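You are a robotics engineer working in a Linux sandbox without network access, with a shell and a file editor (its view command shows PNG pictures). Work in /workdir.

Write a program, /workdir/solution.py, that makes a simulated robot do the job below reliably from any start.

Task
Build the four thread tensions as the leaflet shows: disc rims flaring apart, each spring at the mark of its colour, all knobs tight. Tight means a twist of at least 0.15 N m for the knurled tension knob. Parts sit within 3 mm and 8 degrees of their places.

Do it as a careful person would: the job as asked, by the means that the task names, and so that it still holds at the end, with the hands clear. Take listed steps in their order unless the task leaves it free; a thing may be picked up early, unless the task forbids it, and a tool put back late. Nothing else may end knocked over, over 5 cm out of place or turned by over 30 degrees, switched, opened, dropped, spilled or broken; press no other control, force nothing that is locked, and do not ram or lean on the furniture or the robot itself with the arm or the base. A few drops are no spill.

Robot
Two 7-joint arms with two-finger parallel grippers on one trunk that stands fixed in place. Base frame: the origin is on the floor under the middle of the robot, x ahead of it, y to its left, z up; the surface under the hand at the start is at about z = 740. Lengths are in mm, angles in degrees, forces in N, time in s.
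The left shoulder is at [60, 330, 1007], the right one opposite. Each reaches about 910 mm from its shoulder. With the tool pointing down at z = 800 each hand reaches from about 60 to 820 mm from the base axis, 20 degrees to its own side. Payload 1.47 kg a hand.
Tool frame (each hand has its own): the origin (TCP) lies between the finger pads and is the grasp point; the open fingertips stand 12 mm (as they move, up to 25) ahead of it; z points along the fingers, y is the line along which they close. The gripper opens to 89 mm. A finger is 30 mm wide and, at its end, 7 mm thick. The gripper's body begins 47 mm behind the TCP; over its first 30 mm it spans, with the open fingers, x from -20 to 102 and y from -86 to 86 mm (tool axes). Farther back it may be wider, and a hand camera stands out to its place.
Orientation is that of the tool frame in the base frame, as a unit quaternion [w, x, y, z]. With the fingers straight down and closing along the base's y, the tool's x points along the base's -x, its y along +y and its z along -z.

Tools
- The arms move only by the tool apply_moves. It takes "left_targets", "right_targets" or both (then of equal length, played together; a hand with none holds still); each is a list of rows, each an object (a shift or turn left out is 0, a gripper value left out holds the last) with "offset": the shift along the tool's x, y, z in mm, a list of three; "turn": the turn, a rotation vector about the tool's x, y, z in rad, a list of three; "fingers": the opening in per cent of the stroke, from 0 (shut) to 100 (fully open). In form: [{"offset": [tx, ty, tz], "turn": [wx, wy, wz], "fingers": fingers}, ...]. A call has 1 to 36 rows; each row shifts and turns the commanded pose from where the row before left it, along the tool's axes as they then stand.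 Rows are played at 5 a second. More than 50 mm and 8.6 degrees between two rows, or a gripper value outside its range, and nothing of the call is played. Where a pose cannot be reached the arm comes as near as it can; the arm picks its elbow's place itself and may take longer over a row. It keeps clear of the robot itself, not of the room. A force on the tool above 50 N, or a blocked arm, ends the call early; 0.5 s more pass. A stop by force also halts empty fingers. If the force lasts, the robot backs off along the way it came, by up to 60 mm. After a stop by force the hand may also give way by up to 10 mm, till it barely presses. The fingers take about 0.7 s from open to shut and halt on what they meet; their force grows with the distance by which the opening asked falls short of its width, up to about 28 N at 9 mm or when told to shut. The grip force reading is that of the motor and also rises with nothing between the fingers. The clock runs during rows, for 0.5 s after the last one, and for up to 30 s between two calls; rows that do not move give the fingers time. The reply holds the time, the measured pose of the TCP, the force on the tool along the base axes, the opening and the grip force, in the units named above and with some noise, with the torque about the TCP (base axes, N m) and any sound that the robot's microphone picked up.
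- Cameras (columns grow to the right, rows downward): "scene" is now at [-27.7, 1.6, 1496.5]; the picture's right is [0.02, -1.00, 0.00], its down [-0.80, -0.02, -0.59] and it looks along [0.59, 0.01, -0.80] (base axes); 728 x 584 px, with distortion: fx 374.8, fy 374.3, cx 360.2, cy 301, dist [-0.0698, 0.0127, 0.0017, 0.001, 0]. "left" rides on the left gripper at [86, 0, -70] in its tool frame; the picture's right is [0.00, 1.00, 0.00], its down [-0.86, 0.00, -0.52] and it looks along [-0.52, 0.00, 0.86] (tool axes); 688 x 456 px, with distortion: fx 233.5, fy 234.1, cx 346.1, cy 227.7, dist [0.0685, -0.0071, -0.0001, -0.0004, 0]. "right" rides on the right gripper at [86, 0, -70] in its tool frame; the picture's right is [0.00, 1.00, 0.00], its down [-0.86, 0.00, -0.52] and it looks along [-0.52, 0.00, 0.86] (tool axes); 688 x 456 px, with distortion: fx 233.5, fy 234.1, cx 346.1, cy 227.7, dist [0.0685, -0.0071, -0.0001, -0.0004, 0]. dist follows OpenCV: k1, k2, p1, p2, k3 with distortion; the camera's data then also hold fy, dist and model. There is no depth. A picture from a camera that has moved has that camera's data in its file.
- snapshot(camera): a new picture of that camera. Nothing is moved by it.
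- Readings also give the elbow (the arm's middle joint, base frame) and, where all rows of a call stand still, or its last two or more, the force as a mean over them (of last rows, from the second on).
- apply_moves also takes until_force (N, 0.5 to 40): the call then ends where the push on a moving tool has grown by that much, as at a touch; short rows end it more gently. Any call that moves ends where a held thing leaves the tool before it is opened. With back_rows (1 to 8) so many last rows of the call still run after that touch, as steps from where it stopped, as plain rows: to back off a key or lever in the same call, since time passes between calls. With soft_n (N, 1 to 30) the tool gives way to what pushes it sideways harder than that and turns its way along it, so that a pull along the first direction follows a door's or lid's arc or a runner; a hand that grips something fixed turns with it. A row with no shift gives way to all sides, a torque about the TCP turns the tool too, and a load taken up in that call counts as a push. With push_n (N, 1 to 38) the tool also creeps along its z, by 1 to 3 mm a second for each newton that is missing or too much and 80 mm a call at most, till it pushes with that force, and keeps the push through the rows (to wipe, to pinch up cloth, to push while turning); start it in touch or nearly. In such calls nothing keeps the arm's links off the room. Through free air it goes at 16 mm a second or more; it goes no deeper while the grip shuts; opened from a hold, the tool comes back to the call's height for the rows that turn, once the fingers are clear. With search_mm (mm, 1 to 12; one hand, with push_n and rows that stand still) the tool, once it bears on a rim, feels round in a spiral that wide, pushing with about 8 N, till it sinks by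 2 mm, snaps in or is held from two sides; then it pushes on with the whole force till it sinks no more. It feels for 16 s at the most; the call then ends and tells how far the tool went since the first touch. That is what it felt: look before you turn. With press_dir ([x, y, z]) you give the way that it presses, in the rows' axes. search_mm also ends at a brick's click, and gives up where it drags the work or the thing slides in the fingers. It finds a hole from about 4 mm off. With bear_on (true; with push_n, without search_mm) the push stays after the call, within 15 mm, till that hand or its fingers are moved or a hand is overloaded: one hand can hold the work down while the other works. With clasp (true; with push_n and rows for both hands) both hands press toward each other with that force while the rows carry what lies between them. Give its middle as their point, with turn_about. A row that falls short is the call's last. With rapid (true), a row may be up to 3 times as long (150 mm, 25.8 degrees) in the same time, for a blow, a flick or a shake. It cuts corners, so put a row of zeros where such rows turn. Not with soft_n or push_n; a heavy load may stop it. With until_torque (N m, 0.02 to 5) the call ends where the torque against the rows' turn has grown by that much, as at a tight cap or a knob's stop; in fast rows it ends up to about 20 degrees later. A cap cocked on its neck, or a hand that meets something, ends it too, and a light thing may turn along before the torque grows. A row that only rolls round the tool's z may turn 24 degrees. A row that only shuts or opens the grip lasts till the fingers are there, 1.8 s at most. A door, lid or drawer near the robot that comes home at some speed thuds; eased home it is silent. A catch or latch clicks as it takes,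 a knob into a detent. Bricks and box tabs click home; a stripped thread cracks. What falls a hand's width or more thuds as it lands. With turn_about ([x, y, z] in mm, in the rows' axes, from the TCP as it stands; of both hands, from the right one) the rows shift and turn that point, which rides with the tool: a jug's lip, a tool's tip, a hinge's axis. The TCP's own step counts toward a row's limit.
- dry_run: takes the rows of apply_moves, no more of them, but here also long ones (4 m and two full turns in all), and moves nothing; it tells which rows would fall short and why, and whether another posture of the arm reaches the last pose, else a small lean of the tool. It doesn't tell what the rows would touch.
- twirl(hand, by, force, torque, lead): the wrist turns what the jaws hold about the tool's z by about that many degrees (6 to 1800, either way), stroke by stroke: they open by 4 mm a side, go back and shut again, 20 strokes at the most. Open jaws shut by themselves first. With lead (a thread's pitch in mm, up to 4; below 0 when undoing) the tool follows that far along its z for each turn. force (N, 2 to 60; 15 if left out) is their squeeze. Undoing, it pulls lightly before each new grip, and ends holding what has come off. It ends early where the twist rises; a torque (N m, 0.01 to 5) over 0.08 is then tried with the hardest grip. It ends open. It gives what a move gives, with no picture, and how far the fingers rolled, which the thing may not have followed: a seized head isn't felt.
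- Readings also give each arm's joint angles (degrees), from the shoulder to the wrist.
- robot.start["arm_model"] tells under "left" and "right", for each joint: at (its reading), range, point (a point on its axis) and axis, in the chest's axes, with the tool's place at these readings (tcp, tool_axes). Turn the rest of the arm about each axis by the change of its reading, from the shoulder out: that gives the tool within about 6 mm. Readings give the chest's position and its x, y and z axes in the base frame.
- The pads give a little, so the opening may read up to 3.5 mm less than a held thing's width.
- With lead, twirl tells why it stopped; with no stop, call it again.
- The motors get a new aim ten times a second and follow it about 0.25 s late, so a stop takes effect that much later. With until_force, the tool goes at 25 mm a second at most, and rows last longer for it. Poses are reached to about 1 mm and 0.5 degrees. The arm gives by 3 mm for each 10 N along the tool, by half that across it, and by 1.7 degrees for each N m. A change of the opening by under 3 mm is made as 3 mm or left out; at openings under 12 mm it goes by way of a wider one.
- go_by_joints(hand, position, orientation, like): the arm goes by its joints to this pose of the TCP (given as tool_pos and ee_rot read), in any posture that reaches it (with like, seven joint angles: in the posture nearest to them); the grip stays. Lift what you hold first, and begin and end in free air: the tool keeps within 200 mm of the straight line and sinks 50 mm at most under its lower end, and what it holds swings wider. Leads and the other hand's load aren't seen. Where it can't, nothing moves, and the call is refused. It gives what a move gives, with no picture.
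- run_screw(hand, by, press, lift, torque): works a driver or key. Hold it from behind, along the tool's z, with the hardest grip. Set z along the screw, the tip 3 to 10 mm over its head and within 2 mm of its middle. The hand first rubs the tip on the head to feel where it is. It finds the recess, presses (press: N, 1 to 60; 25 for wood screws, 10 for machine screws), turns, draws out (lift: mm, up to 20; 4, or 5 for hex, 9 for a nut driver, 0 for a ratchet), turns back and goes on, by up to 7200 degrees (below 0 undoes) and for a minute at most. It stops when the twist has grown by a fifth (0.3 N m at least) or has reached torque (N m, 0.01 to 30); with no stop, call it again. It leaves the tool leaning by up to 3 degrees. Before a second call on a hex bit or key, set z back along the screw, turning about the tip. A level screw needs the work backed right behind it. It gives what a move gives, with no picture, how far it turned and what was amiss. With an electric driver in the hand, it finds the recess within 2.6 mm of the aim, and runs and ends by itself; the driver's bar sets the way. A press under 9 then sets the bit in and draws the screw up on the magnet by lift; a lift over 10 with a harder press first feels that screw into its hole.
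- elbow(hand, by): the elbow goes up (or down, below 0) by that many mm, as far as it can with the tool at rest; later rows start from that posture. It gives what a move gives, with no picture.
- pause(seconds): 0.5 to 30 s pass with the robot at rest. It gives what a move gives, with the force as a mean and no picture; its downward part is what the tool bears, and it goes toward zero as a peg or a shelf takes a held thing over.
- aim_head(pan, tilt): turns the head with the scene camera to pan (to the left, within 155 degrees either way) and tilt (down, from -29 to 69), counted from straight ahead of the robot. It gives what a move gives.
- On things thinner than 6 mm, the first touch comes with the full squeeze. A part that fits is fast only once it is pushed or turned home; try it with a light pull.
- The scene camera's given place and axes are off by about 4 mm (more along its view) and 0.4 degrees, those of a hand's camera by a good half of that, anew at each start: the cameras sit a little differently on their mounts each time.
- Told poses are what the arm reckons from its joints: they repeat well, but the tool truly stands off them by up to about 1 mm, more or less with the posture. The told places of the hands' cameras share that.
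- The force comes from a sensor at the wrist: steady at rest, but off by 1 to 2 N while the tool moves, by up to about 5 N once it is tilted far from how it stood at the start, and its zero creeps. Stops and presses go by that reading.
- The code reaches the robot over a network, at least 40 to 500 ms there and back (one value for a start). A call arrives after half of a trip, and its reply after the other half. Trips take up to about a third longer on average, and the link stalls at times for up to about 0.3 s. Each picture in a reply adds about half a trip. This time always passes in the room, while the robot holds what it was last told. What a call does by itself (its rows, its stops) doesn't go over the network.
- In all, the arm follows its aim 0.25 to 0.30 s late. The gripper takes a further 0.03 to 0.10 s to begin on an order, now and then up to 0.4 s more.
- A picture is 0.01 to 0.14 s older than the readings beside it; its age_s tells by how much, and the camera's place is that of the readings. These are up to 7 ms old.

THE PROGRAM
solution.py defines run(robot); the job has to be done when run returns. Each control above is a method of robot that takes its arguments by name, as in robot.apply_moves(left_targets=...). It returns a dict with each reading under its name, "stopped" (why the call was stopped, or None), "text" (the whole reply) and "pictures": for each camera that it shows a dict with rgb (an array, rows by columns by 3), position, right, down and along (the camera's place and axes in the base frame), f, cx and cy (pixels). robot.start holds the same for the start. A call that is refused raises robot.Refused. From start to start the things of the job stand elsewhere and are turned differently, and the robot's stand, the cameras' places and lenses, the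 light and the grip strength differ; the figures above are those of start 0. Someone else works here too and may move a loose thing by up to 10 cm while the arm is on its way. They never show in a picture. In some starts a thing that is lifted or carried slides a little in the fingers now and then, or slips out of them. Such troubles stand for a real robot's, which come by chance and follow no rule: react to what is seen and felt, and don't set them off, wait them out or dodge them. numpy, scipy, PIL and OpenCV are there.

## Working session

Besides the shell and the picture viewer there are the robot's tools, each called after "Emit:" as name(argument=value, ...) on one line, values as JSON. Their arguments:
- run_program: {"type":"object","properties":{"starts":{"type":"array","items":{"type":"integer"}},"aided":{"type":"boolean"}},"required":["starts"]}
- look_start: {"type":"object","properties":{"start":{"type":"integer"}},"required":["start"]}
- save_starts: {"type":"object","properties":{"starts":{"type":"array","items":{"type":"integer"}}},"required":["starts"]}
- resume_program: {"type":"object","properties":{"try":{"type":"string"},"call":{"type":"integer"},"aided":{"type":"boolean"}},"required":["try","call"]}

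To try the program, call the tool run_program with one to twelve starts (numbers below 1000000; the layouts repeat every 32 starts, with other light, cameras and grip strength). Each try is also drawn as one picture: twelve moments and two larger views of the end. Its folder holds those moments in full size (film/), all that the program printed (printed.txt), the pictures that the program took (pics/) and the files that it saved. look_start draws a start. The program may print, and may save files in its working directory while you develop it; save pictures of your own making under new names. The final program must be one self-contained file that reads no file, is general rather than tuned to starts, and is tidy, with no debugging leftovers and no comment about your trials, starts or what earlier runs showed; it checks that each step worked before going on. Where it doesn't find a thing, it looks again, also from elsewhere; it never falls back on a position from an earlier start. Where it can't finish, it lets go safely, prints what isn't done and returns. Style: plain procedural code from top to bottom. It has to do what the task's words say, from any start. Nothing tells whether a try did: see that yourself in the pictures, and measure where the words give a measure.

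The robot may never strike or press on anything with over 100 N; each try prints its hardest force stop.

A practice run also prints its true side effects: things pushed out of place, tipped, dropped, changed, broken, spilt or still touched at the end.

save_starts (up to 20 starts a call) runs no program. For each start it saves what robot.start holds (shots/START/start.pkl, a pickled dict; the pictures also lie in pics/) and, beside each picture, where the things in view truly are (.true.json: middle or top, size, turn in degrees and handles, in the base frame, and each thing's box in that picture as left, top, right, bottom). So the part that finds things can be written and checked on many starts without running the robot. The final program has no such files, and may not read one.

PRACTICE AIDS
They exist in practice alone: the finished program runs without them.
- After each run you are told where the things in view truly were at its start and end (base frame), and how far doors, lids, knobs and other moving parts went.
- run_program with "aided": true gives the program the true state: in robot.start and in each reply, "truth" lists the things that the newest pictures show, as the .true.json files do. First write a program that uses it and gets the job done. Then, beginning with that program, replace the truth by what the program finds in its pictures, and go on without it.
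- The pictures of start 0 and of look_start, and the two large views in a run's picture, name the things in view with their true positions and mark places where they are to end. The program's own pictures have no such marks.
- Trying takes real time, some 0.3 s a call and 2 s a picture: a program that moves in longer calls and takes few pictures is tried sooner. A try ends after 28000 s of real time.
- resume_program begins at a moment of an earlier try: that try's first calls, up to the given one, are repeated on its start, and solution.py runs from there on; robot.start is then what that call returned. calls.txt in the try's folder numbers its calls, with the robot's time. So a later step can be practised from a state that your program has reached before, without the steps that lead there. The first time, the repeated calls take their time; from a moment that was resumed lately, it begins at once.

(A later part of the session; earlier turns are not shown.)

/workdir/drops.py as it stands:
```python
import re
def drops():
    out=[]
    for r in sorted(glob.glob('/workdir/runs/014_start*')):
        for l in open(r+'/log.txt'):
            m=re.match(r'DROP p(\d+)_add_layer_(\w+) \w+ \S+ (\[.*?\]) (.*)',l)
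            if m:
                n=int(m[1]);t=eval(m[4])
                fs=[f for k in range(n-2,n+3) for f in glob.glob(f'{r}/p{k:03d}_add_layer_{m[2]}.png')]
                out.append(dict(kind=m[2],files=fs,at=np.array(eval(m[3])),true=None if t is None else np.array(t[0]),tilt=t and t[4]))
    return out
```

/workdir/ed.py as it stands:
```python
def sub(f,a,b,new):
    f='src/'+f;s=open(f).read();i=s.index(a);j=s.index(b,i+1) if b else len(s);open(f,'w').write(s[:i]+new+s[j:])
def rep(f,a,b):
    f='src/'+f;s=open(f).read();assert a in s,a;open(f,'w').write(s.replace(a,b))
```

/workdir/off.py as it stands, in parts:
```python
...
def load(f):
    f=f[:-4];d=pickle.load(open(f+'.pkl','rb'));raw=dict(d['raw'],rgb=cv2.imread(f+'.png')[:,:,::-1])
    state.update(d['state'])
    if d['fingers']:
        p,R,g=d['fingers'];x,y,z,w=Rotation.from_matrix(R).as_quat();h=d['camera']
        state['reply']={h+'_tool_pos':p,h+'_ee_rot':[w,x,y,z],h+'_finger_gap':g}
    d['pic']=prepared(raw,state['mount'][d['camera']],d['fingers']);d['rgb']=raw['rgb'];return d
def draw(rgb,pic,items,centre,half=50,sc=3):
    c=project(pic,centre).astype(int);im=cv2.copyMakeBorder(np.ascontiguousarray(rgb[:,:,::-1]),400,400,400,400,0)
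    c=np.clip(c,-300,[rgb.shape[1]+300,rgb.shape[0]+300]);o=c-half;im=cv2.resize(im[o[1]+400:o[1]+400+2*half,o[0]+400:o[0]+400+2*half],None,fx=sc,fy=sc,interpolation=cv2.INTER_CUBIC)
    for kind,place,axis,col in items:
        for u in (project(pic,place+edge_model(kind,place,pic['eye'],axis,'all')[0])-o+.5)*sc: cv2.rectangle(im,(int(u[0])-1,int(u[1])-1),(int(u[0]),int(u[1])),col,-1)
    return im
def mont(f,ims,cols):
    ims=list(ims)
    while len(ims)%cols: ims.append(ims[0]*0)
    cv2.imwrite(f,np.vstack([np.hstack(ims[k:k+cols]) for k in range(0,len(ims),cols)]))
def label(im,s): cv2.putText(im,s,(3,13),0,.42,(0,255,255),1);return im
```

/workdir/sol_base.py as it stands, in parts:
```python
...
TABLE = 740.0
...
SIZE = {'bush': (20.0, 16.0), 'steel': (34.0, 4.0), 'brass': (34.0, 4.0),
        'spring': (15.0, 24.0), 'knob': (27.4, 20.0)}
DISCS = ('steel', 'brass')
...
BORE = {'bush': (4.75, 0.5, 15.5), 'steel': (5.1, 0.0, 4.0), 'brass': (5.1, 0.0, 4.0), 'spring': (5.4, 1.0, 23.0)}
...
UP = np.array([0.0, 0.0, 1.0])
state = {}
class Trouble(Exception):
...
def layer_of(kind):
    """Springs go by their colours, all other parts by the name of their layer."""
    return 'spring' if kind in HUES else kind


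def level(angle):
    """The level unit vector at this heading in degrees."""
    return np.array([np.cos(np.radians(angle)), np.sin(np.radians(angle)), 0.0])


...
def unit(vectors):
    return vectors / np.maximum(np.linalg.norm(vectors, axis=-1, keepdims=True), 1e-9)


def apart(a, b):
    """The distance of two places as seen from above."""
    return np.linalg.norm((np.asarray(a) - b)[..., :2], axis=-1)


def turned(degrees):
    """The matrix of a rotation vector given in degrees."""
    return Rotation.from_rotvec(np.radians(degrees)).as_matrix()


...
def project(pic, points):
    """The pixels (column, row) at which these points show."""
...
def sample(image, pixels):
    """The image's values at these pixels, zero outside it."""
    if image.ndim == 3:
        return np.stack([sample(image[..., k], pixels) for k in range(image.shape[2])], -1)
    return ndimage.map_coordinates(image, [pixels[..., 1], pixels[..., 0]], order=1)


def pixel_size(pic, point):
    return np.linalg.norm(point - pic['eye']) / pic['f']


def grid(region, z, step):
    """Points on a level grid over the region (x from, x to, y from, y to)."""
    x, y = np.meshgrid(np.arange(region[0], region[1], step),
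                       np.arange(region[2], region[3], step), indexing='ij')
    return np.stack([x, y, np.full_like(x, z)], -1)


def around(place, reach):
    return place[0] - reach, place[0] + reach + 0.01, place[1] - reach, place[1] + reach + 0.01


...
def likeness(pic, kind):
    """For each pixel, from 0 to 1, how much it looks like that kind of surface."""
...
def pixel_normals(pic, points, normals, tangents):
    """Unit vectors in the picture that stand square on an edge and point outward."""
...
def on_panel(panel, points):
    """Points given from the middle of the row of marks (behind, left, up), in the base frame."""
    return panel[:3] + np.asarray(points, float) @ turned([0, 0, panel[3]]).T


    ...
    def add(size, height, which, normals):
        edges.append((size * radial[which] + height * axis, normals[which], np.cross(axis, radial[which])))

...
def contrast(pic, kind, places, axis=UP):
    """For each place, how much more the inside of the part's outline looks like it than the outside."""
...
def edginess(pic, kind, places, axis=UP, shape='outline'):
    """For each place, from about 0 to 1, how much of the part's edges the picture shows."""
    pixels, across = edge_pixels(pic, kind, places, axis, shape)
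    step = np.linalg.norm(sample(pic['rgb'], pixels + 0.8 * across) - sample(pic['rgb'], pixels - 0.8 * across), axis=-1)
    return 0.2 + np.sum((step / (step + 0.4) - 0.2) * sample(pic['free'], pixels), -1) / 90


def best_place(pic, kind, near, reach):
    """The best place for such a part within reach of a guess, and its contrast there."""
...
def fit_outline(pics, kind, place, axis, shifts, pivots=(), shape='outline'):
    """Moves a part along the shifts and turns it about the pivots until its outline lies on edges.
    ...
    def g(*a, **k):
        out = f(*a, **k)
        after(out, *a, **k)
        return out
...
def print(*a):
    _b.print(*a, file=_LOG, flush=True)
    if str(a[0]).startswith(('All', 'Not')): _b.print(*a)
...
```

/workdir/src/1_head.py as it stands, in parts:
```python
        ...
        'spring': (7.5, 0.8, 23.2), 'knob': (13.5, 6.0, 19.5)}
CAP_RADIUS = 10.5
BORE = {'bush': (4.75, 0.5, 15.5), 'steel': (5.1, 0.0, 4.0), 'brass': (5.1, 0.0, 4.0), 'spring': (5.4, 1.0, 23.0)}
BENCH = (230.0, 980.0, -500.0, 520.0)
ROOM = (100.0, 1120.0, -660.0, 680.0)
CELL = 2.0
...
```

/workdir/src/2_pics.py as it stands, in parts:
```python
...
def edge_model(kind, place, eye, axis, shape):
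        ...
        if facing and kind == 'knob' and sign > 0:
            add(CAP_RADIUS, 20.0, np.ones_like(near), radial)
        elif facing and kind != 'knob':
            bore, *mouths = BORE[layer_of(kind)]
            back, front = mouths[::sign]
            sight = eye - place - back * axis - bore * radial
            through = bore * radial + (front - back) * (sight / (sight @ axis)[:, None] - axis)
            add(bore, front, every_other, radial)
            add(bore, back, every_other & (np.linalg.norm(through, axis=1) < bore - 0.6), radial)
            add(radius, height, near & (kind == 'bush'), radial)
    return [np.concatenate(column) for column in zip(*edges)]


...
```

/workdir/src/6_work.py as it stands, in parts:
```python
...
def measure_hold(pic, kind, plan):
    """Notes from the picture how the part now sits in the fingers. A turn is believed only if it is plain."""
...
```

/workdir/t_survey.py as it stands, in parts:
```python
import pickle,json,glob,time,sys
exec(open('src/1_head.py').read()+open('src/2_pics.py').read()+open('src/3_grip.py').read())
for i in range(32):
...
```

View /workdir/v/a.png

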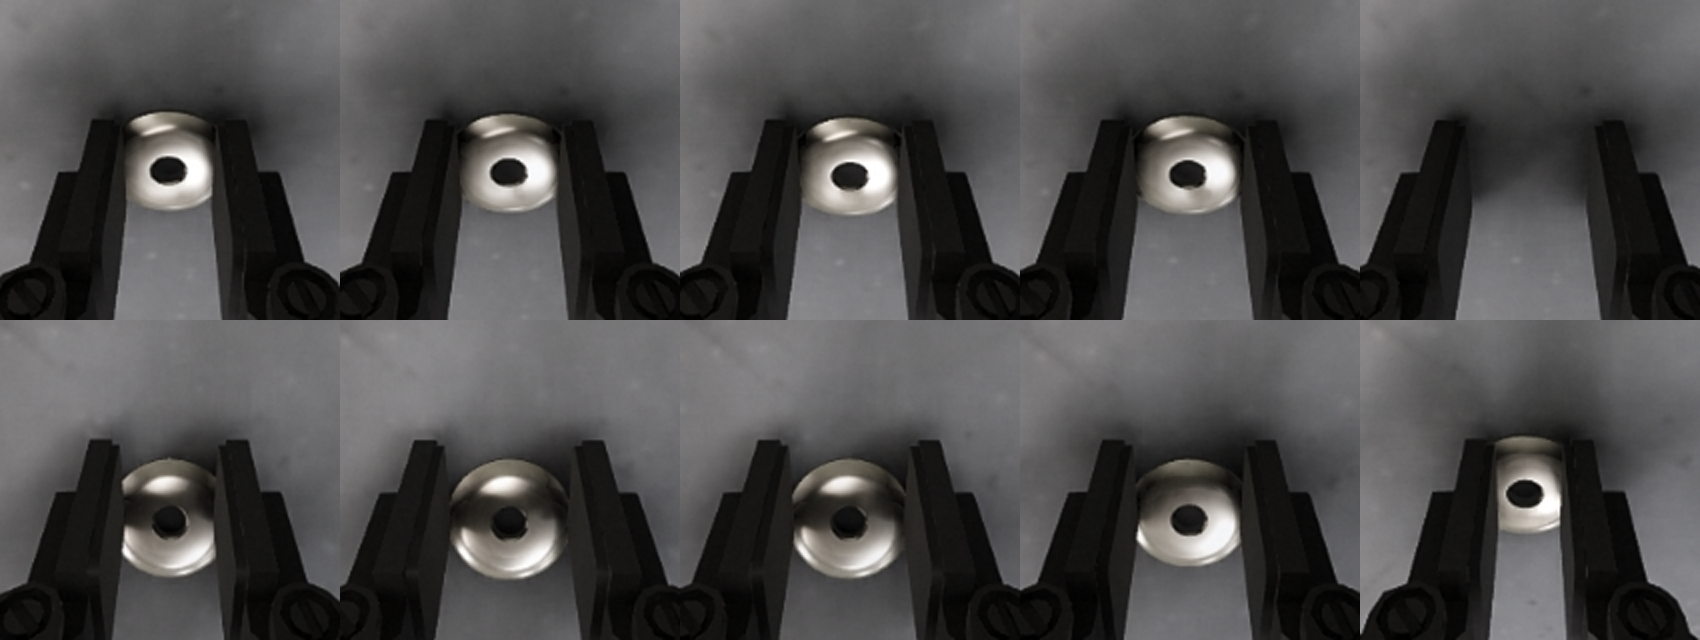

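```bash
cd /workdir && cat > t15.py <<'E'
exec(open('off.py').read());exec(open('drops.py').read())
import collections
names=collections.defaultdict(set)
for f in glob.glob('shots/*/pics/*.true.json')+glob.glob('shots/*/*.true.json'):
    t=json.load(open(f));t=t if isinstance(t,list) else t.get('things',[])
    for x in t: names[x['name']].add(str(x.get('size'))+str(x.get('foot_top_z')))
for f in glob.glob('runs/017*/*.pkl')+glob.glob('runs/014_start0/*.pkl'):
    for x in pickle.load(open(f,'rb'))['truth']:
        if 'disc' not in x['name'] and 'bush' not in x['name'] and 'spring' not in x['name'] and 'knob' not in x['name']: names[x['name']].add(str(x.get('size'))+str(x.get('foot_top_z')))
for k,v in names.items(): print(k,list(v)[:2])
ims=[]
def ring(pic,c,r):
    a=np.radians(np.arange(0,360,6));u=np.stack([np.cos(a),np.sin(a),0*a],1)
    px=project(pic,c+r*u);n=pixel_normals(pic,c+r*u,u,np.cross(UP,u))
    s=np.linalg.norm(sample(pic['rgb'],px+.6*n)-sample(pic['rgb'],px-.6*n),axis=-1);return np.mean(s/(s+.4))
for q in drops():
    if q['kind'] in DISCS and q['true'][2]<770 and q['tilt'] in (0,180):
        pics=[load(f)['pic'] for f in q['files'][-3:]]
        pics=[p for p in pics if sample(p['free'],project(p,q['true'][None]))[0]>.9 and np.linalg.norm((p['eye']-q['true'])[:2])<160]
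        if len(pics)<3: continue
        out=[]
        for r0 in (17,5.1):
            res=min((minimize(lambda x:-sum(ring(p,q['true']+x[:3],r0+x[3]) for p in pics),[0,0,z,0],method='Nelder-Mead',options={'initial_simplex':np.vstack([np.zeros(4),.6*np.eye(4)])+[0,0,z,0]}) for z in (-2,2)),key=lambda r:r.fun)
            out.append((res.x+[0,0,0,r0]).round(1))
        print(q['kind'],q['tilt'],'dome' if (q['kind']=='steel')==(q['tilt']==0) else 'dish',out, 'dz',round(out[1][2]-out[0][2],1))
d=load('runs/014_start2/p094_add_layer_knob.png');P=state['panel']['right']
for f,z in (('runs/014_start2/p094_add_layer_knob.png',744),('runs/014_start2/p094_add_layer_knob.png',758)):
    d=load(f);g=grid((-45,95,-170,170),0,0.25);g[...,2]=z-P[2]
    px=project(d['pic'],on_panel(P,g)).astype(np.float32)
    im=cv2.remap(np.ascontiguousarray(d['rgb'][:,:,::-1]),px[...,0],px[...,1],cv2.INTER_CUBIC)
    for m,c in ((0,(0,0,255)),(-12,(255,0,0))):
        cv2.rectangle(im,(int((170-150-m)*4),int((45+25-48-m)*4)),(int((170+150+m)*4),int((45+25+48+m)*4)),c,1)
    ims.append(im[::-1,::-1])
mont('v/a.png',ims,1)
E
python3 t15.py
```

```text
spacer bush ['[20.0, 20.0, 16.0][740.0, 756.0]']
steel tension disc ['[34.0, 34.0, 4.0][776.0, 780.0]']
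brass tension disc ['[34.0, 34.0, 4.0][776.0, 780.0]']
tension spring ['[15.0, 15.0, 24.0][740.0, 764.0]']
brass 0 dish [array([ 0.8, -0.8,  3. , 15.8]), array([ 0.7, -0.6,  2.4,  4.9])] dz -0.6
steel 180 dish [array([ 0.7,  0.4,  2. , 17.2]), array([0.7, 0.4, 1.3, 4.6])] dz -0.7
brass 180 dome [array([-0.2,  2.1, -2. , 14.7]), array([-0.1,  0.1,  0.6,  4.7])] dz 2.6
brass 180 dome [array([ 0.9,  0.4, -1.8, 17.1]), array([0.8, 0.4, 0. , 4.9])] dz 1.8
brass 0 dish [array([ 0. ,  0.8,  1.9, 17.4]), array([0.2, 0.8, 1.7, 4.6])] dz -0.2
steel 180 dish [array([-0.4,  0.5,  1.6, 17.2]), array([-0.3,  0.5,  0.7,  4.6])] dz -0.9
brass 0 dish [array([ 0.2, -0.5,  0.7, 16.4]), array([0. , 0.4, 1. , 4.5])] dz 0.3
```

View /workdir/v/a.png

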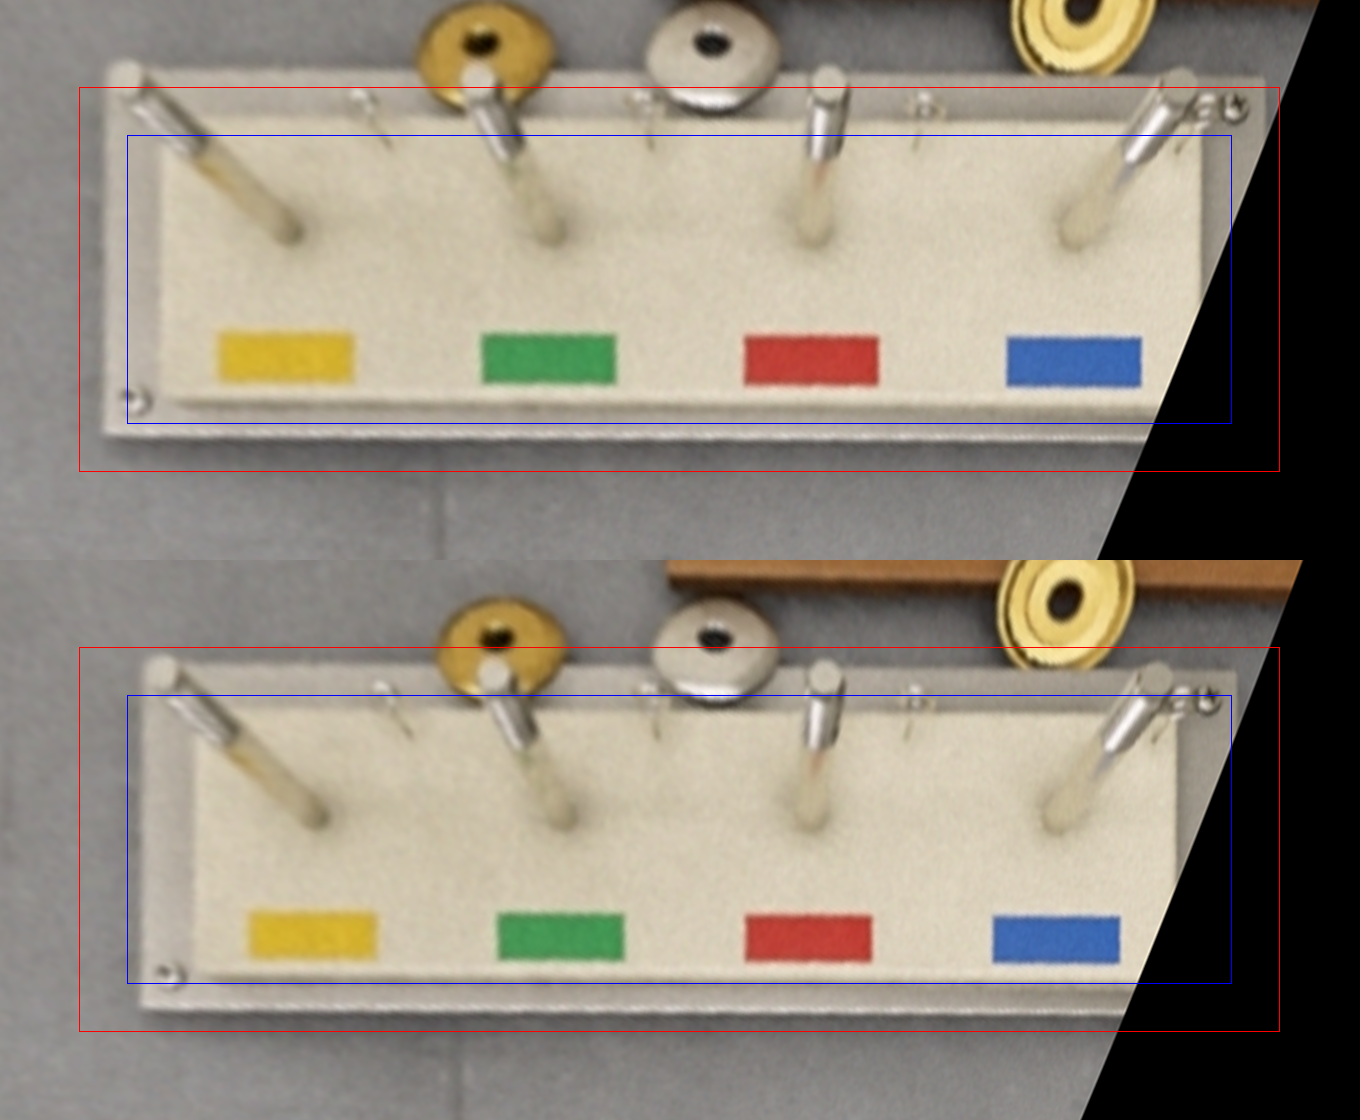

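```bash
cd /workdir && cat > fit_dev.py <<'E'
def ring_kernel(low, high, step, wave=0):
    """Weights on a ring between two radii; with a wave they are complex and wind round it that often."""
    x, y = np.meshgrid(*[np.arange(-14, 15) * step] * 2, indexing='ij')
    ring = (np.hypot(x, y) >= low) & (np.hypot(x, y) <= high)
    return ring * np.exp(1j * wave * np.arctan2(y, x)) / ring.sum()


def presence(pic, kind, points, step):
    """For each point of a level grid, how much its surroundings look like the middle of such a part."""
    pixels = project(pic, points)
    like = sample(likeness(pic, 'bush' if kind == 'knob' else kind), pixels)
    if kind not in DISCS:
        if kind == 'knob':
            like = cv2.morphologyEx(like, cv2.MORPH_CLOSE, np.ones((15, 15), np.uint8))
        size = min(SIZE[layer_of(kind)]) / step
        return ndimage.gaussian_filter(like, 0.25 * size) - ndimage.gaussian_filter(like, 0.8 * size)
    down, across = np.gradient(sample(pic['rgb'], pixels), axis=(0, 1))
    edges = np.sum((down - 1j * across) ** 2, -1) * sample(pic['free'], pixels)
    edges /= np.sqrt(np.abs(edges) + 1e-9) * (np.sqrt(np.abs(edges)) + 0.1)
    rim, hole = (fftconvolve(edges, ring_kernel(*radii, step, 2), 'same').real for radii in ((14.5, 17.5), (3.6, 5.8)))
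    return (np.clip(rim, 0, 1) * np.clip(hole, 0, 1)) ** 0.5 * fftconvolve(like, ring_kernel(7, 14, step), 'same').real


def suspects(pics, kind, region):
    """Points in the region, at any height, round which the pictures show something like this part; best first."""
    step = 1.5
    points = np.array([grid(region, z, step) for z in TABLE + np.array([4, 10, 16, 22, 30, 39, 52, 68, 86])])
    seen = np.array([sample(pic['free'], project(pic, points)) for pic in pics])
    scores = np.array([[presence(pic, kind, layer, step) for layer in points] for pic in pics])
    scores = np.sum(scores * seen, 0) / np.maximum(seen.sum(0), 1.5)
    peaks = (scores == ndimage.maximum_filter(scores, (17, 13, 13))) & (scores > 0.08)
    return points[peaks][np.argsort(-scores[peaks])], np.sort(scores[peaks])[::-1]


def face_points(place, axis, radii, height):
    """Rings of points round a part's axis, as an array of radii by angles."""
    first = unit(np.cross(axis, [0.3, 0.9, 0.1]))
    angles = np.radians(np.arange(0, 360, 10))[:, None]
    return place + height * axis + np.multiply.outer(radii, np.cos(angles) * first + np.sin(angles) * np.cross(axis, first))


def grooves(pic, place, axis):
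    """How plain the dark rings are that a disc shows on its hollow side only."""
    facing = np.sign((pic['eye'] - place) @ axis)
    pixels = project(pic, face_points(place + 2 * axis, facing * axis, np.arange(7.5, 17.6, 0.25), 1.0))
    shade = np.log(sample(pic['rgb'], pixels).sum(-1) + 0.3)
    reach = int(np.clip(round(1.6 * pixel_size(pic, place) / 0.25), 4, 7))
    dips = np.minimum(shade[:-2 * reach], shade[2 * reach:]) - shade[reach:-reach]
    free = sample(pic['free'], pixels).min(0) > 0.99
    return np.median(dips.max(0)[free]) if free.sum() > 8 else 0.0


def agreement(pics, kind, places, axis):
    """For each place, how well the pictures agree with such a part lying there along this axis."""
    total = 0
    for pic in pics:
        total += edginess(pic, kind, places, axis, 'all') + contrast(pic, kind, places, axis) * (0.3 if kind == 'steel' else 1)
        if kind == 'knob':
            facing = unit(pic['eye'] - places.reshape(-1, 3)[0]) @ axis
            boss, cap = (sample(likeness(pic, 'bush'), project(pic, places + height * axis)) for height in (2, 21.5))
            total += 0.3 * (boss * (facing < 0.6) + (1 - cap) * (facing > -0.6) - 1 - (abs(facing) < 0.6))
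    return total / len(pics)


def fit_pose(pics, kind, middle):
    """The part that best explains what the pictures show round this point, however it lies."""
    half = SIZE[layer_of(kind)][1] / 2
    leans = (0, 18, 36, 144, 162, 180) if kind in DISCS else (0, 45, 90, 135, 180) if kind == 'knob' else (0, 45, 90)
    axes = [turned(lean * level(turn)) @ UP for lean in leans for turn in range(0, 360, 30 if lean % 180 else 360)]
    middles = middle + np.array(list(itertools.product((-3, -1.5, 0, 1.5, 3), (-3, -1.5, 0, 1.5, 3), (-4, 0, 4))))
    guesses = []
    for axis in axes:
        scores = agreement(pics, kind, middles - half * axis, axis)
        guesses.append((scores.max(), middles[np.argmax(scores)] - half * axis, axis))
    fits = []
    for _, place, axis in sorted(guesses, key=lambda guess: -guess[0])[:4]:
        pivot = unit(np.cross(axis, [0.3, 0.9, 0.1]))
        fits.append(refine(lambda *pose: agreement(pics, kind, *pose), kind, place, axis, np.diag([1.0, 1, 2]),
                           [pivot, np.cross(axis, pivot)]))
    return max(fits, key=lambda fit: fit[2])


def refine(merit, kind, place, axis, shifts, pivots=()):
    half = SIZE[layer_of(kind)][1] / 2
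    shifts, pivots = np.reshape(shifts, (-1, 3)), np.reshape(pivots, (-1, 3))

    def posed(x):
        along = turned(6 * x[len(shifts):] @ pivots) @ axis
        return place + x[:len(shifts)] @ shifts + half * (axis - along), along

    count = len(shifts) + len(pivots)
    first = np.vstack([np.zeros(count), 0.8 * np.eye(count)]) - 0.15
    found = minimize(lambda x: 0.002 * x @ x - merit(*posed(x)), first[0], method='Nelder-Mead',
                     options={'initial_simplex': first, 'xatol': 0.06, 'fatol': 2e-3})
    return (*posed(found.x), -found.fun)
E
cat > t16.py <<'E'
exec(open('off.py').read());exec(open('drops.py').read())
from scipy.signal import fftconvolve
exec(open('fit_dev.py').read())
ims=[]
for q in drops():
    if q['true'] is None or not eval(sys.argv[1]): continue
    ds=[load(f) for f in q['files'][-3:]];pics=[d['pic'] for d in ds];k=q['kind']
    t0=time.time();S,sc=suspects(pics,k,around(q['at'],170));t1=time.time()
    e=np.linalg.norm(S-q['true'],axis=1) if len(S) else np.array([99]);i=int(np.argmin(e))
    if e[i]>15: print(k,q['true'],q['tilt'],'MISSED',apart(q['true'],q['at']).round());continue
    p,a,s=fit_pose(pics,k,S[i]);m=p+a*SIZE[layer_of(k)][1]/2
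    print(k,q['true'],q['tilt'],'rank',i,'of',len(S),sc[i].round(2),'e',(S[i]-q['true']).round(),'fit',(m-q['true']).round(1),round(np.degrees(np.arccos(a[2]))),round(s,2),[round(grooves(pc,p,a),2) for pc in pics] if k in DISCS else '',f'{t1-t0:.1f} {time.time()-t1:.1f}')
    ims+=[label(draw(d['rgb'],d['pic'],[(k,p,a,(255,0,255))],q['true'],half=32,sc=3),f"{k} {q['tilt']}") for d in ds]
mont('v/a.png',ims,9)
E
python3 t16.py "q['kind'] in DISCS and q['true'][2]<770"
```

```text
brass [739. 172. 749.] 154 rank 0 of 5 0.47 e [ 0. -2.  1.] fit [ 1.2 -2.7 -0.2] 153 1.55 [np.float32(0.06), np.float32(0.02), np.float32(0.04)] 0.7 1.4
brass [567.  55. 760.] 0 rank 3 of 11 0.32 e [ 1. -0.  2.] fit [ 0.8 -1.2 -0.8] 19 1.47 [np.float32(0.37), np.float32(0.24), np.float32(0.47)] 0.9 1.4
brass [590.  10. 747.] 163 rank 0 of 3 0.66 e [ 2. -2.  3.] fit [ 1.6 -1.5  0. ] 160 1.66 [np.float32(0.08), np.float32(0.05), np.float32(0.01)] 1.0 1.3
steel [655.  94. 742.] 180 rank 0 of 84 0.6 e [0. 0. 2.] fit [0.7 0.4 0.4] 178 0.9 [np.float32(0.38), np.float32(0.12), np.float32(0.25)] 1.0 1.5
brass [725.  84. 752.] 180 rank 0 of 7 0.62 e [ 0.  1. -2.] fit [-0.1  0.3  0.2] 177 1.4 [np.float32(0.02), np.float32(0.02), np.float32(0.03)] 0.9 1.4
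steel [644. -69. 746.] 14 rank 3 of 69 0.52 e [0. 0. 4.] fit [0.5 0.2 0.2] 26 0.72 [np.float32(-0.0), np.float32(-0.01), np.float32(-0.01)] 0.8 1.3
brass [639. -33. 747.] 25 rank 0 of 9 0.66 e [2. 0. 3.] fit [ 0.6  0.  -0.8] 27 1.55 [np.float32(0.19), np.float32(0.2), np.float32(0.24)] 0.7 1.5
brass [614. -79. 760.] 180 rank 0 of 6 0.56 e [2. 0. 2.] fit [ 0.9  0.3 -1.9] 176 1.47 [np.float32(0.16), np.float32(0.04), np.float32(0.11)] 0.9 1.3
brass [643. -80. 754.] 7 rank 0 of 5 0.58 e [0. 0. 2.] fit [ 1.  -0.5  0.4] 23 1.12 [np.float32(0.3), np.float32(0.19), np.float32(0.34)] 0.8 1.4
steel [679. -10. 742.] 0 rank 0 of 81 0.68 e [-0.  1.  2.] fit [ 0.9 -0.1 -0.9] 7 0.63 [np.float32(-0.01), np.float32(-0.0), np.float32(-0.0)] 0.9 1.7
brass [588.   0. 747.] 161 rank 0 of 8 0.59 e [ 0. -1.  3.] fit [ 0.4 -0.4 -0.5] 158 1.46 [np.float32(0.03), np.float32(0.04), np.float32(0.05)] 0.9 1.3
steel [590. -62. 747.] 17 rank 0 of 64 0.54 e [ 0.  2. -3.] fit [-0.6  1.8  0.2] 27 0.72 [np.float32(-0.01), np.float32(-0.01), np.float32(-0.01)] 0.9 1.5
brass [ 673. -241.  752.] 0 rank 0 of 6 0.56 e [-0.  0.  4.] fit [0.6 0.3 0.4] 172 1.13 [np.float32(0.26), np.float32(0.09), np.float32(0.26)] 0.9 1.4
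brass [ 601. -152.  749.] 35 rank 1 of 8 0.46 e [-0.  2.  1.] fit [-0.8  0.8  0.5] 33 1.28 [np.float32(0.09), np.float32(0.18), np.float32(0.16)] 0.9 1.7
steel [642.  46. 746.] 160 rank 1 of 63 0.54 e [ 1.  0. -2.] fit [0.8 0.6 2.4] 16 0.76 [np.float32(0.37), np.float32(0.4), np.float32(0.22)] 0.8 1.3
steel [654. -26. 748.] 23 rank 0 of 74 0.63 e [0. 0. 2.] fit [-0.1  0.7 -0.4] 28 0.83 [np.float32(-0.02), np.float32(-0.0), np.float32(-0.01)] 0.8 1.4
steel [681.   2. 752.] 180 rank 1 of 90 0.58 e [ 0. -0. -2.] fit [-0.3  0.6 -0.1] 178 1.08 [np.float32(0.28), np.float32(0.05), np.float32(0.25)] 0.8 1.6
brass [ 713. -138.  752.] 0 rank 2 of 8 0.44 e [ 1.  0. -2.] fit [0.9 0.3 1.2] 163 1.0 [np.float32(0.27), np.float32(0.13), np.float32(0.24)] 0.6 1.4
```

View /workdir/v/a.png

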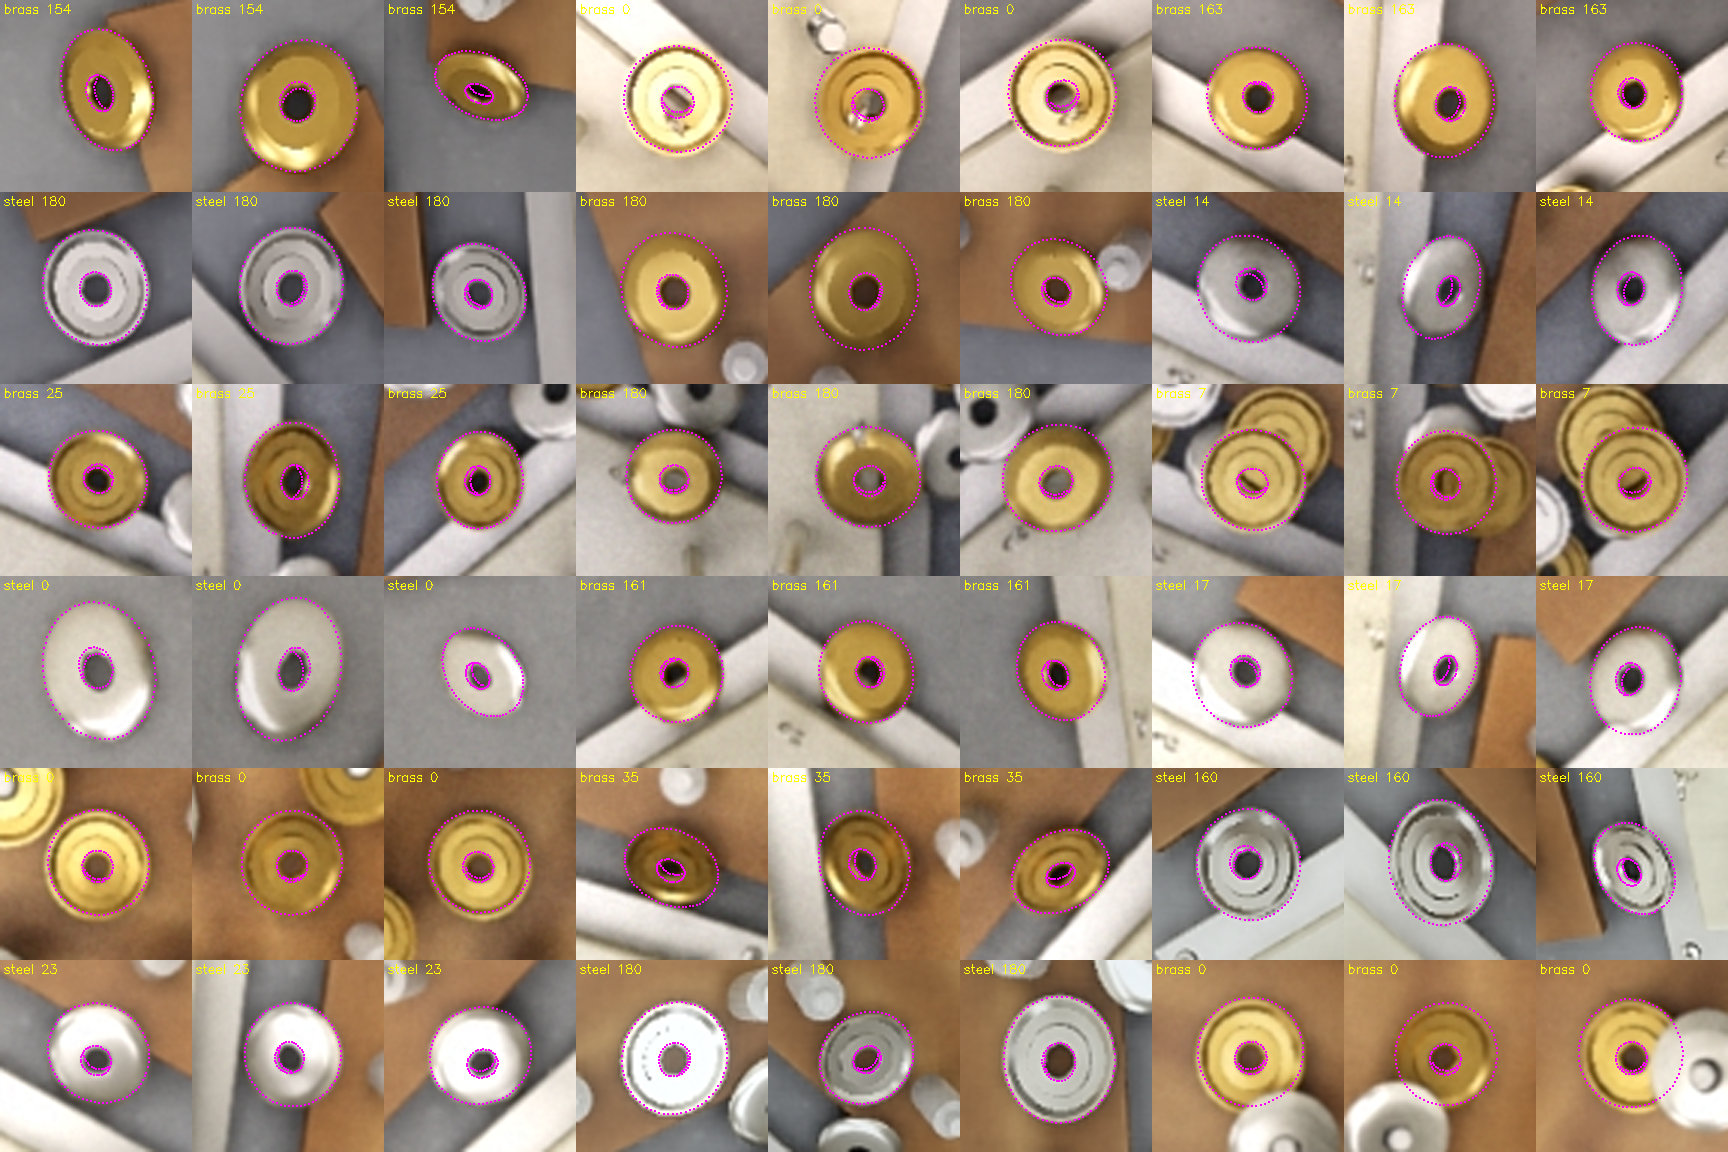

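```bash
cd /workdir && python3 - <<'E'
exec(open('ed.py').read())
rep('2_pics.py',"""            add(bore, back, every_other & (np.linalg.norm(through, axis=1) < bore - 0.6), radial)
""","""            add(bore, back, every_other & (np.linalg.norm(through, axis=1) < bore - 0.6) & (BACK or kind not in DISCS), radial)
""")
E
cat > t17.py <<'E'
exec(open('off.py').read())
import random
fs=[f for k in DISCS for f in glob.glob(f'runs/01[35]_*/p*_thread_on_{k}.png')];random.seed(1);random.shuffle(fs)
res={}
for f in fs[:70]:
    d=load(f);k=d['loc']['kind'];p,R,g=d['fingers']
    for name,BACK,b in (('old',True,(5.1,0,4)),('front5.1',False,(5.1,0,4)),('front4.8',False,(4.8,0,4)),('4.8low',False,(4.8,.4,3.6))):
        BORE[k]=b;plan=dict(d['loc']['plan']);measure_hold(d['pic'],k,plan);mid=p+R@(plan['hold']+2*plan['axis'])
        c=[t for t in d['truth'] if k in t['name']];t=min(c,key=lambda t:np.linalg.norm(mid-t['centre']))
        e=mid-t['centre'];ah=np.cross(UP,R[:,1])
        if np.linalg.norm(e)<12: res.setdefault((k,name),[]).append([e@ah,e@R[:,1],abs(np.degrees(np.arccos(min(1,(R@plan['axis'])[2])))-t['tilt'])])
for k,v in sorted(res.items()): v=np.array(v);print(k,len(v),v.mean(0).round(2),v.std(0).round(2),np.abs(v).max(0).round(1))
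E
python3 t17.py
```

```text
('brass', '4.8low') 34 [-0.    0.05  2.08] [0.5  0.61 3.64] [ 0.9  1.5 15.7]
('brass', 'front4.8') 34 [0.01 0.05 2.31] [0.5  0.61 4.18] [ 0.9  1.5 15.7]
('brass', 'front5.1') 34 [-0.02  0.06  2.31] [0.49 0.64 4.18] [ 0.9  1.7 15.7]
('brass', 'old') 34 [-0.04  0.08  2.31] [0.5  0.63 4.18] [ 0.9  1.7 15.7]
('steel', '4.8low') 36 [-0.13  0.01  0.82] [0.7  0.71 0.68] [1.5 1.4 4. ]
('steel', 'front4.8') 36 [-0.08  0.02  0.72] [0.71 0.68 0.44] [1.4 1.3 2.2]
('steel', 'front5.1') 36 [0.04 0.1  0.72] [0.69 0.66 0.44] [1.4 1.4 2.2]
('steel', 'old') 36 [0.02 0.09 0.72] [0.7  0.64 0.44] [1.4 1.4 2.2]
```

```bash
cd /workdir && cat > t18.py <<'E'
exec(open('off.py').read());BACK=False
exec(open('fit_dev.py').read())
import random
ims=[]
for k,n in (('brass',20),('steel',7)):
  fs=glob.glob(f'runs/01[35]_*/p*_thread_on_{k}.png');random.seed(2);random.shuffle(fs)
  for f in fs[:n]:
    d=load(f);p,R,g=d['fingers'];plan=dict(d['loc']['plan']);measure_hold(d['pic'],k,plan);pl,ax=p+R@plan['hold'],R@plan['axis']
    im=draw(d['rgb'],d['pic'],[(k,pl,ax,(255,0,255))],pl+2*ax,half=50,sc=2)
    ims.append(label(im,f"{np.degrees(np.arccos(min(1,ax[2]))):.0f} t{plan['tilt']} g{grooves(d['pic'],pl,ax):.2f}"))
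mont('v/a.png',ims,9)
E
python3 t18.py
```

```text
(no output)
```

View /workdir/v/a.png

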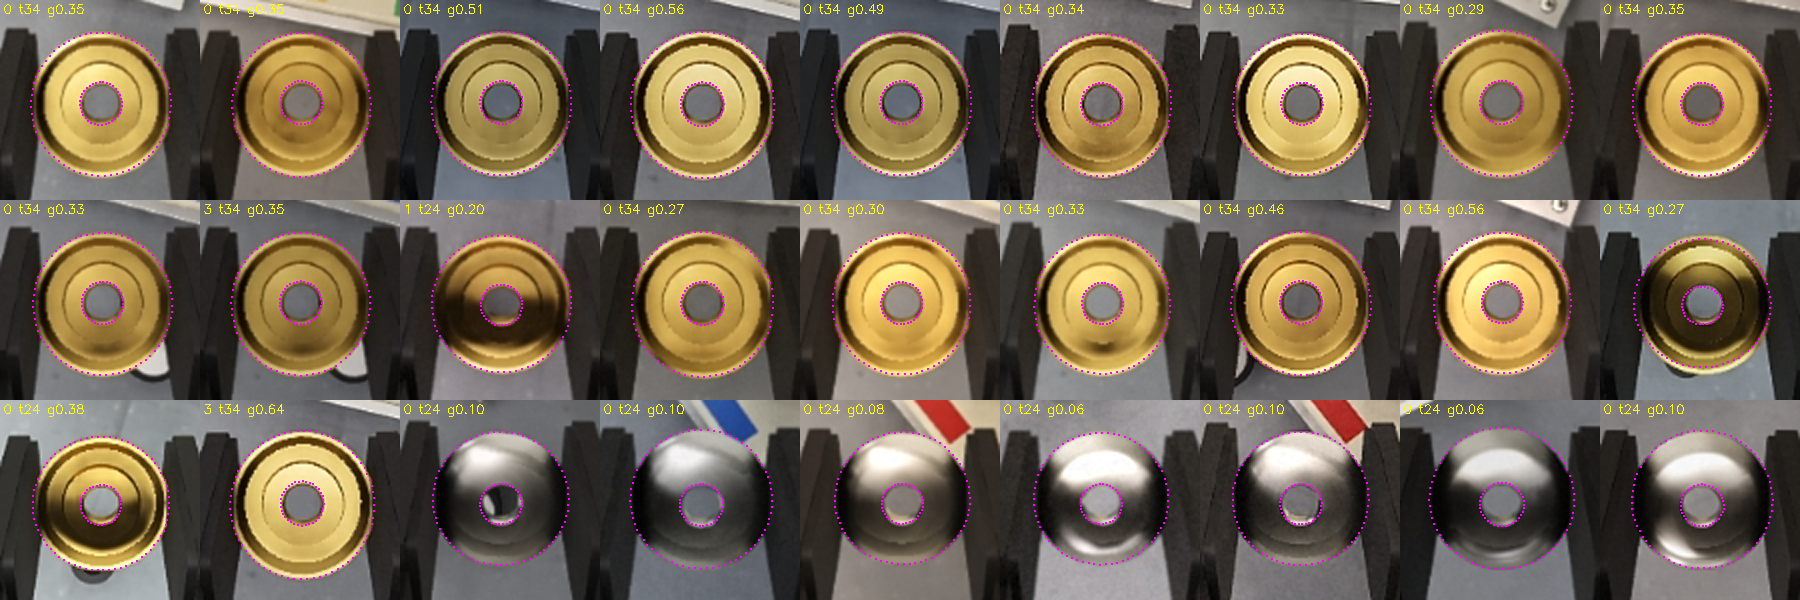

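```bash
cd /workdir && cat > t19.py <<'E'
exec(open('off.py').read());exec(open('drops.py').read());BACK=False
from scipy.signal import fftconvolve
exec(open('fit_dev.py').read())
BORE['steel']=BORE['brass']=(4.8,0.2,3.8)
import random
def feats(pic,place,axis):
    facing=np.sign((pic['eye']-place)@axis);out=[]
    for r0,r1,h in ((8.5,11,1),(14,16.2,1)):
      for w in (1.5,2.2):
        radii=np.arange(r0,r1,.25);step=w*pixel_size(pic,place)
        S=[np.log(sample(pic['rgb'],project(pic,face_points(place+2*axis,facing*axis,radii+o,h))).sum(-1)+.3) for o in (-step,0,step)]
        dips=(np.minimum(S[0],S[2])-S[1]).max(0);out.append(np.mean(np.clip(dips,0,.3)))
    return out
res={}
for k in DISCS:
  fs=glob.glob(f'runs/01[35]_*/p*_thread_on_{k}.png');random.seed(2);random.shuffle(fs)
  for f in fs[:30]:
    d=load(f);p,R,g=d['fingers'];plan=dict(d['loc']['plan']);measure_hold(d['pic'],k,plan);res.setdefault(('hand',k),[]).append(feats(d['pic'],p+R@plan['hold'],R@plan['axis']))
  fs=glob.glob(f'runs/01[35]_*/p*_close_look_{k}.png');random.shuffle(fs)
  for f in fs[:50]:
    d=load(f);p,s=best_place(d['pic'],k,d['loc']['part']['place'],9);p=fit_outline([d['pic']],k,p,UP,np.eye(3)[:2],shape='all')[0];res.setdefault(('close',k),[]).append(feats(d['pic'],p,UP))
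for q in drops():
    k=q['kind']
    if k not in DISCS: continue
    pics=[load(f)['pic'] for f in q['files'][-3:]]
    p,a,s=fit_pose(pics,k,q['true']);t=np.degrees(np.arccos(a[2]))
    if q['true'][2]<770: print(k,q['tilt'],round(t),(p+2*a-q['true']).round(1),end=' | ')
    res.setdefault(('drop',k,'dome' if (k=='steel')==(q['tilt']<90) else 'dish'),[]).append(np.mean([feats(pc,p,a) for pc in pics],0))
print()
for k,v in sorted(res.items()): v=np.array(v,float);print(k,len(v),'min',v.min(0).round(3),'med',np.median(v,0).round(3),'max',v.max(0).round(3))
E
python3 t19.py
```

```text
brass 154 152 [ 1.2 -2.7 -0.6] | brass 0 165 [ 0.1 -1.4  1.6] | brass 163 163 [ 1.5 -1.6  0.2] | steel 180 173 [0.8 0.4 0.8] | brass 180 179 [-0.1  0.2  0.1] | steel 14 27 [ 0.5  0.3 -0.1] | brass 25 27 [ 0.5  0.  -1.2] | brass 180 179 [ 1.1  0.3 -0.9] | brass 7 22 [ 1.  -0.7 -0.3] | steel 0 169 [ 0.1  0.  -1.4] | brass 161 158 [ 0.3 -0.4 -0.8] | steel 17 27 [-0.7  1.8  0.1] | brass 0 15 [-0.1 -0.2  3.7] | brass 35 32 [-0.8  0.8  0.2] | steel 160 158 [0.5 0.5 0.9] | steel 23 30 [ 0.   0.7 -0.4] | steel 180 178 [-0.3  0.5 -0. ] | brass 0 162 [1.1 0.4 0.1] | 
('close', 'brass') 50 min [0.032 0.043 0.078 0.073] med [0.132 0.141 0.199 0.211] max [0.204 0.205 0.276 0.298]
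('close', 'steel') 50 min [0.    0.    0.003 0.003] med [0.006 0.006 0.015 0.015] max [0.028 0.035 0.057 0.058]
('drop', 'brass', 'dish') 11 min [0.041 0.049 0.087 0.096] med [0.093 0.099 0.157 0.148] max [0.144 0.145 0.237 0.244]
('drop', 'brass', 'dome') 5 min [0.005 0.005 0.038 0.056] med [0.008 0.007 0.066 0.094] max [0.01  0.014 0.111 0.149]
('drop', 'steel', 'dish') 3 min [0.066 0.068 0.154 0.12 ] med [0.074 0.078 0.154 0.13 ] max [0.125 0.14  0.176 0.146]
('drop', 'steel', 'dome') 13 min [0.001 0.001 0.004 0.003] med [0.004 0.006 0.007 0.008] max [0.007 0.011 0.014 0.025]
('hand', 'brass') 30 min [0.083 0.107 0.135 0.191] med [0.172 0.18  0.176 0.25 ] max [0.202 0.203 0.25  0.279]
('hand', 'steel') 30 min [0.003 0.003 0.051 0.097] med [0.017 0.022 0.072 0.122] max [0.032 0.035 0.103 0.153]
```

```bash
cd /workdir && python3 - <<'E'
exec(open('ed.py').read())
rep('2_pics.py',"""(BACK or kind not in DISCS), radial)
""","""(kind not in DISCS), radial)
            add(RING[0], 2 + RING[1] * sign, every_other & (HOLLOW_SIDE.get(kind) == sign), radial)
""")
rep('1_head.py',"CAP_RADIUS = 10.5\n","CAP_RADIUS = 10.5\nHOLLOW_SIDE = {'steel': -1, 'brass': 1}\nRING = [14.4, 1]\n")
rep('1_head.py',"'steel': (5.1, 0.0, 4.0), 'brass': (5.1, 0.0, 4.0)","'steel': (4.8, 0.2, 3.8), 'brass': (4.8, 0.2, 3.8)")
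E
cat > t20.py <<'E'
exec(open('off.py').read());exec(open('drops.py').read())
from scipy.signal import fftconvolve
exec(open('fit_dev.py').read())
Q=[q for q in drops() if q['kind'] in DISCS and q['true'][2]<770]
for q in Q: q['pics']=[load(f)['pic'] for f in q['files'][-3:]]
import random
fs=glob.glob(f'runs/01[35]_*/p*_thread_on_brass.png');random.seed(2);random.shuffle(fs);H=[load(f) for f in fs[:30]]
for RING in eval(sys.argv[1]):
    o=[]
    for q in Q:
        p,a,s=fit_pose(q['pics'],q['kind'],q['true']);t=np.degrees(np.arccos(a[2]));o.append(f"{q['kind'][0]}{q['tilt']}>{t:.0f}({(p+2*a-q['true'])[2]:.1f})")
    print(RING,' '.join(o));L=[]
    for d in H:
        p,R,g=d['fingers'];state['reply']={d['camera']+'_tool_pos':p,d['camera']+'_ee_rot':np.roll(Rotation.from_matrix(R).as_quat(),1)}
        plan=dict(d['loc']['plan']);measure_hold(d['pic'],'brass',plan);L.append(round(np.degrees(np.arccos(min(1,(R@plan['axis'])[2])))))
    print('   ',L)
E
python3 t20.py "[(14.4,1),(14.4,0)]" & python3 t20.py "[(14.0,.5),(14.8,1)]"; wait
```

```text
(14.4, 1) b154>152(-0.6) b0>16(-0.9) b163>18(-1.9) s180>166(-0.6) b180>1(-2.3) s14>145(-0.5) b25>28(-1.2) b180>3(-3.6) b7>23(0.0) s0>169(-1.1) b161>21(-2.8) s17>152(-0.6) b0>15(4.2) b35>32(0.4) s160>161(-1.1) s23>163(0.2) s180>177(-0.1) b0>16(-0.5)
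    [0, 0, 0, 0, 0, 0, 0, 0, 0, 0, 3, 1, 0, 0, 0, 0, 0, 0, 0, 3, 0, 0, 0, 0, 0, 2, 1, 0, 0, 0]
(14.4, 0) b154>27(-2.4) b0>15(-0.8) b163>19(-1.6) s180>179(0.4) b180>1(-2.0) s14>147(-0.6) b25>27(-1.5) b180>2(-3.6) b7>23(-0.1) s0>171(-1.8) b161>22(-3.0) s17>153(-1.0) b0>15(3.9) b35>32(0.6) s160>163(-0.0) s23>162(0.3) s180>178(0.0) b0>13(-1.2)
    [0, 0, 0, 0, 0, 0, 0, 0, 0, 0, 3, 1, 0, 0, 0, 0, 0, 0, 0, 3, 0, 0, 0, 0, 0, 2, 1, 0, 0, 0]
(14.0, 0.5) b154>152(-0.6) b0>15(-0.6) b163>18(-1.8) s180>178(0.3) b180>2(-2.2) s14>145(-0.6) b25>27(-0.7) b180>2(-3.6) b7>19(-0.0) s0>169(-1.3) b161>21(-2.9) s17>145(-0.6) b0>12(2.8) b35>33(0.5) s160>162(0.0) s23>163(0.3) s180>179(-0.2) b0>3(-2.4)
    [0, 0, 0, 0, 0, 0, 0, 0, 0, 0, 3, 1, 0, 0, 0, 0, 0, 12, 0, 3, 0, 0, 0, 0, 0, 2, 1, 0, 0, 0]
(14.8, 1) b154>27(-2.6) b0>15(-0.9) b163>19(-1.7) s180>177(0.9) b180>0(-2.1) s14>148(-0.8) b25>27(-1.2) b180>2(-3.5) b7>20(-1.6) s0>172(-2.4) b161>22(-3.0) s17>148(-0.2) b0>14(3.9) b35>32(-0.3) s160>163(0.3) s23>160(-1.4) s180>173(0.1) b0>13(-1.6)
    [8, 0, 8, 0, 8, 0, 0, 0, 0, 0, 3, 1, 0, 0, 0, 0, 8, 0, 0, 9, 0, 0, 8, 0, 0, 6, 1, 8, 0, 0]
```

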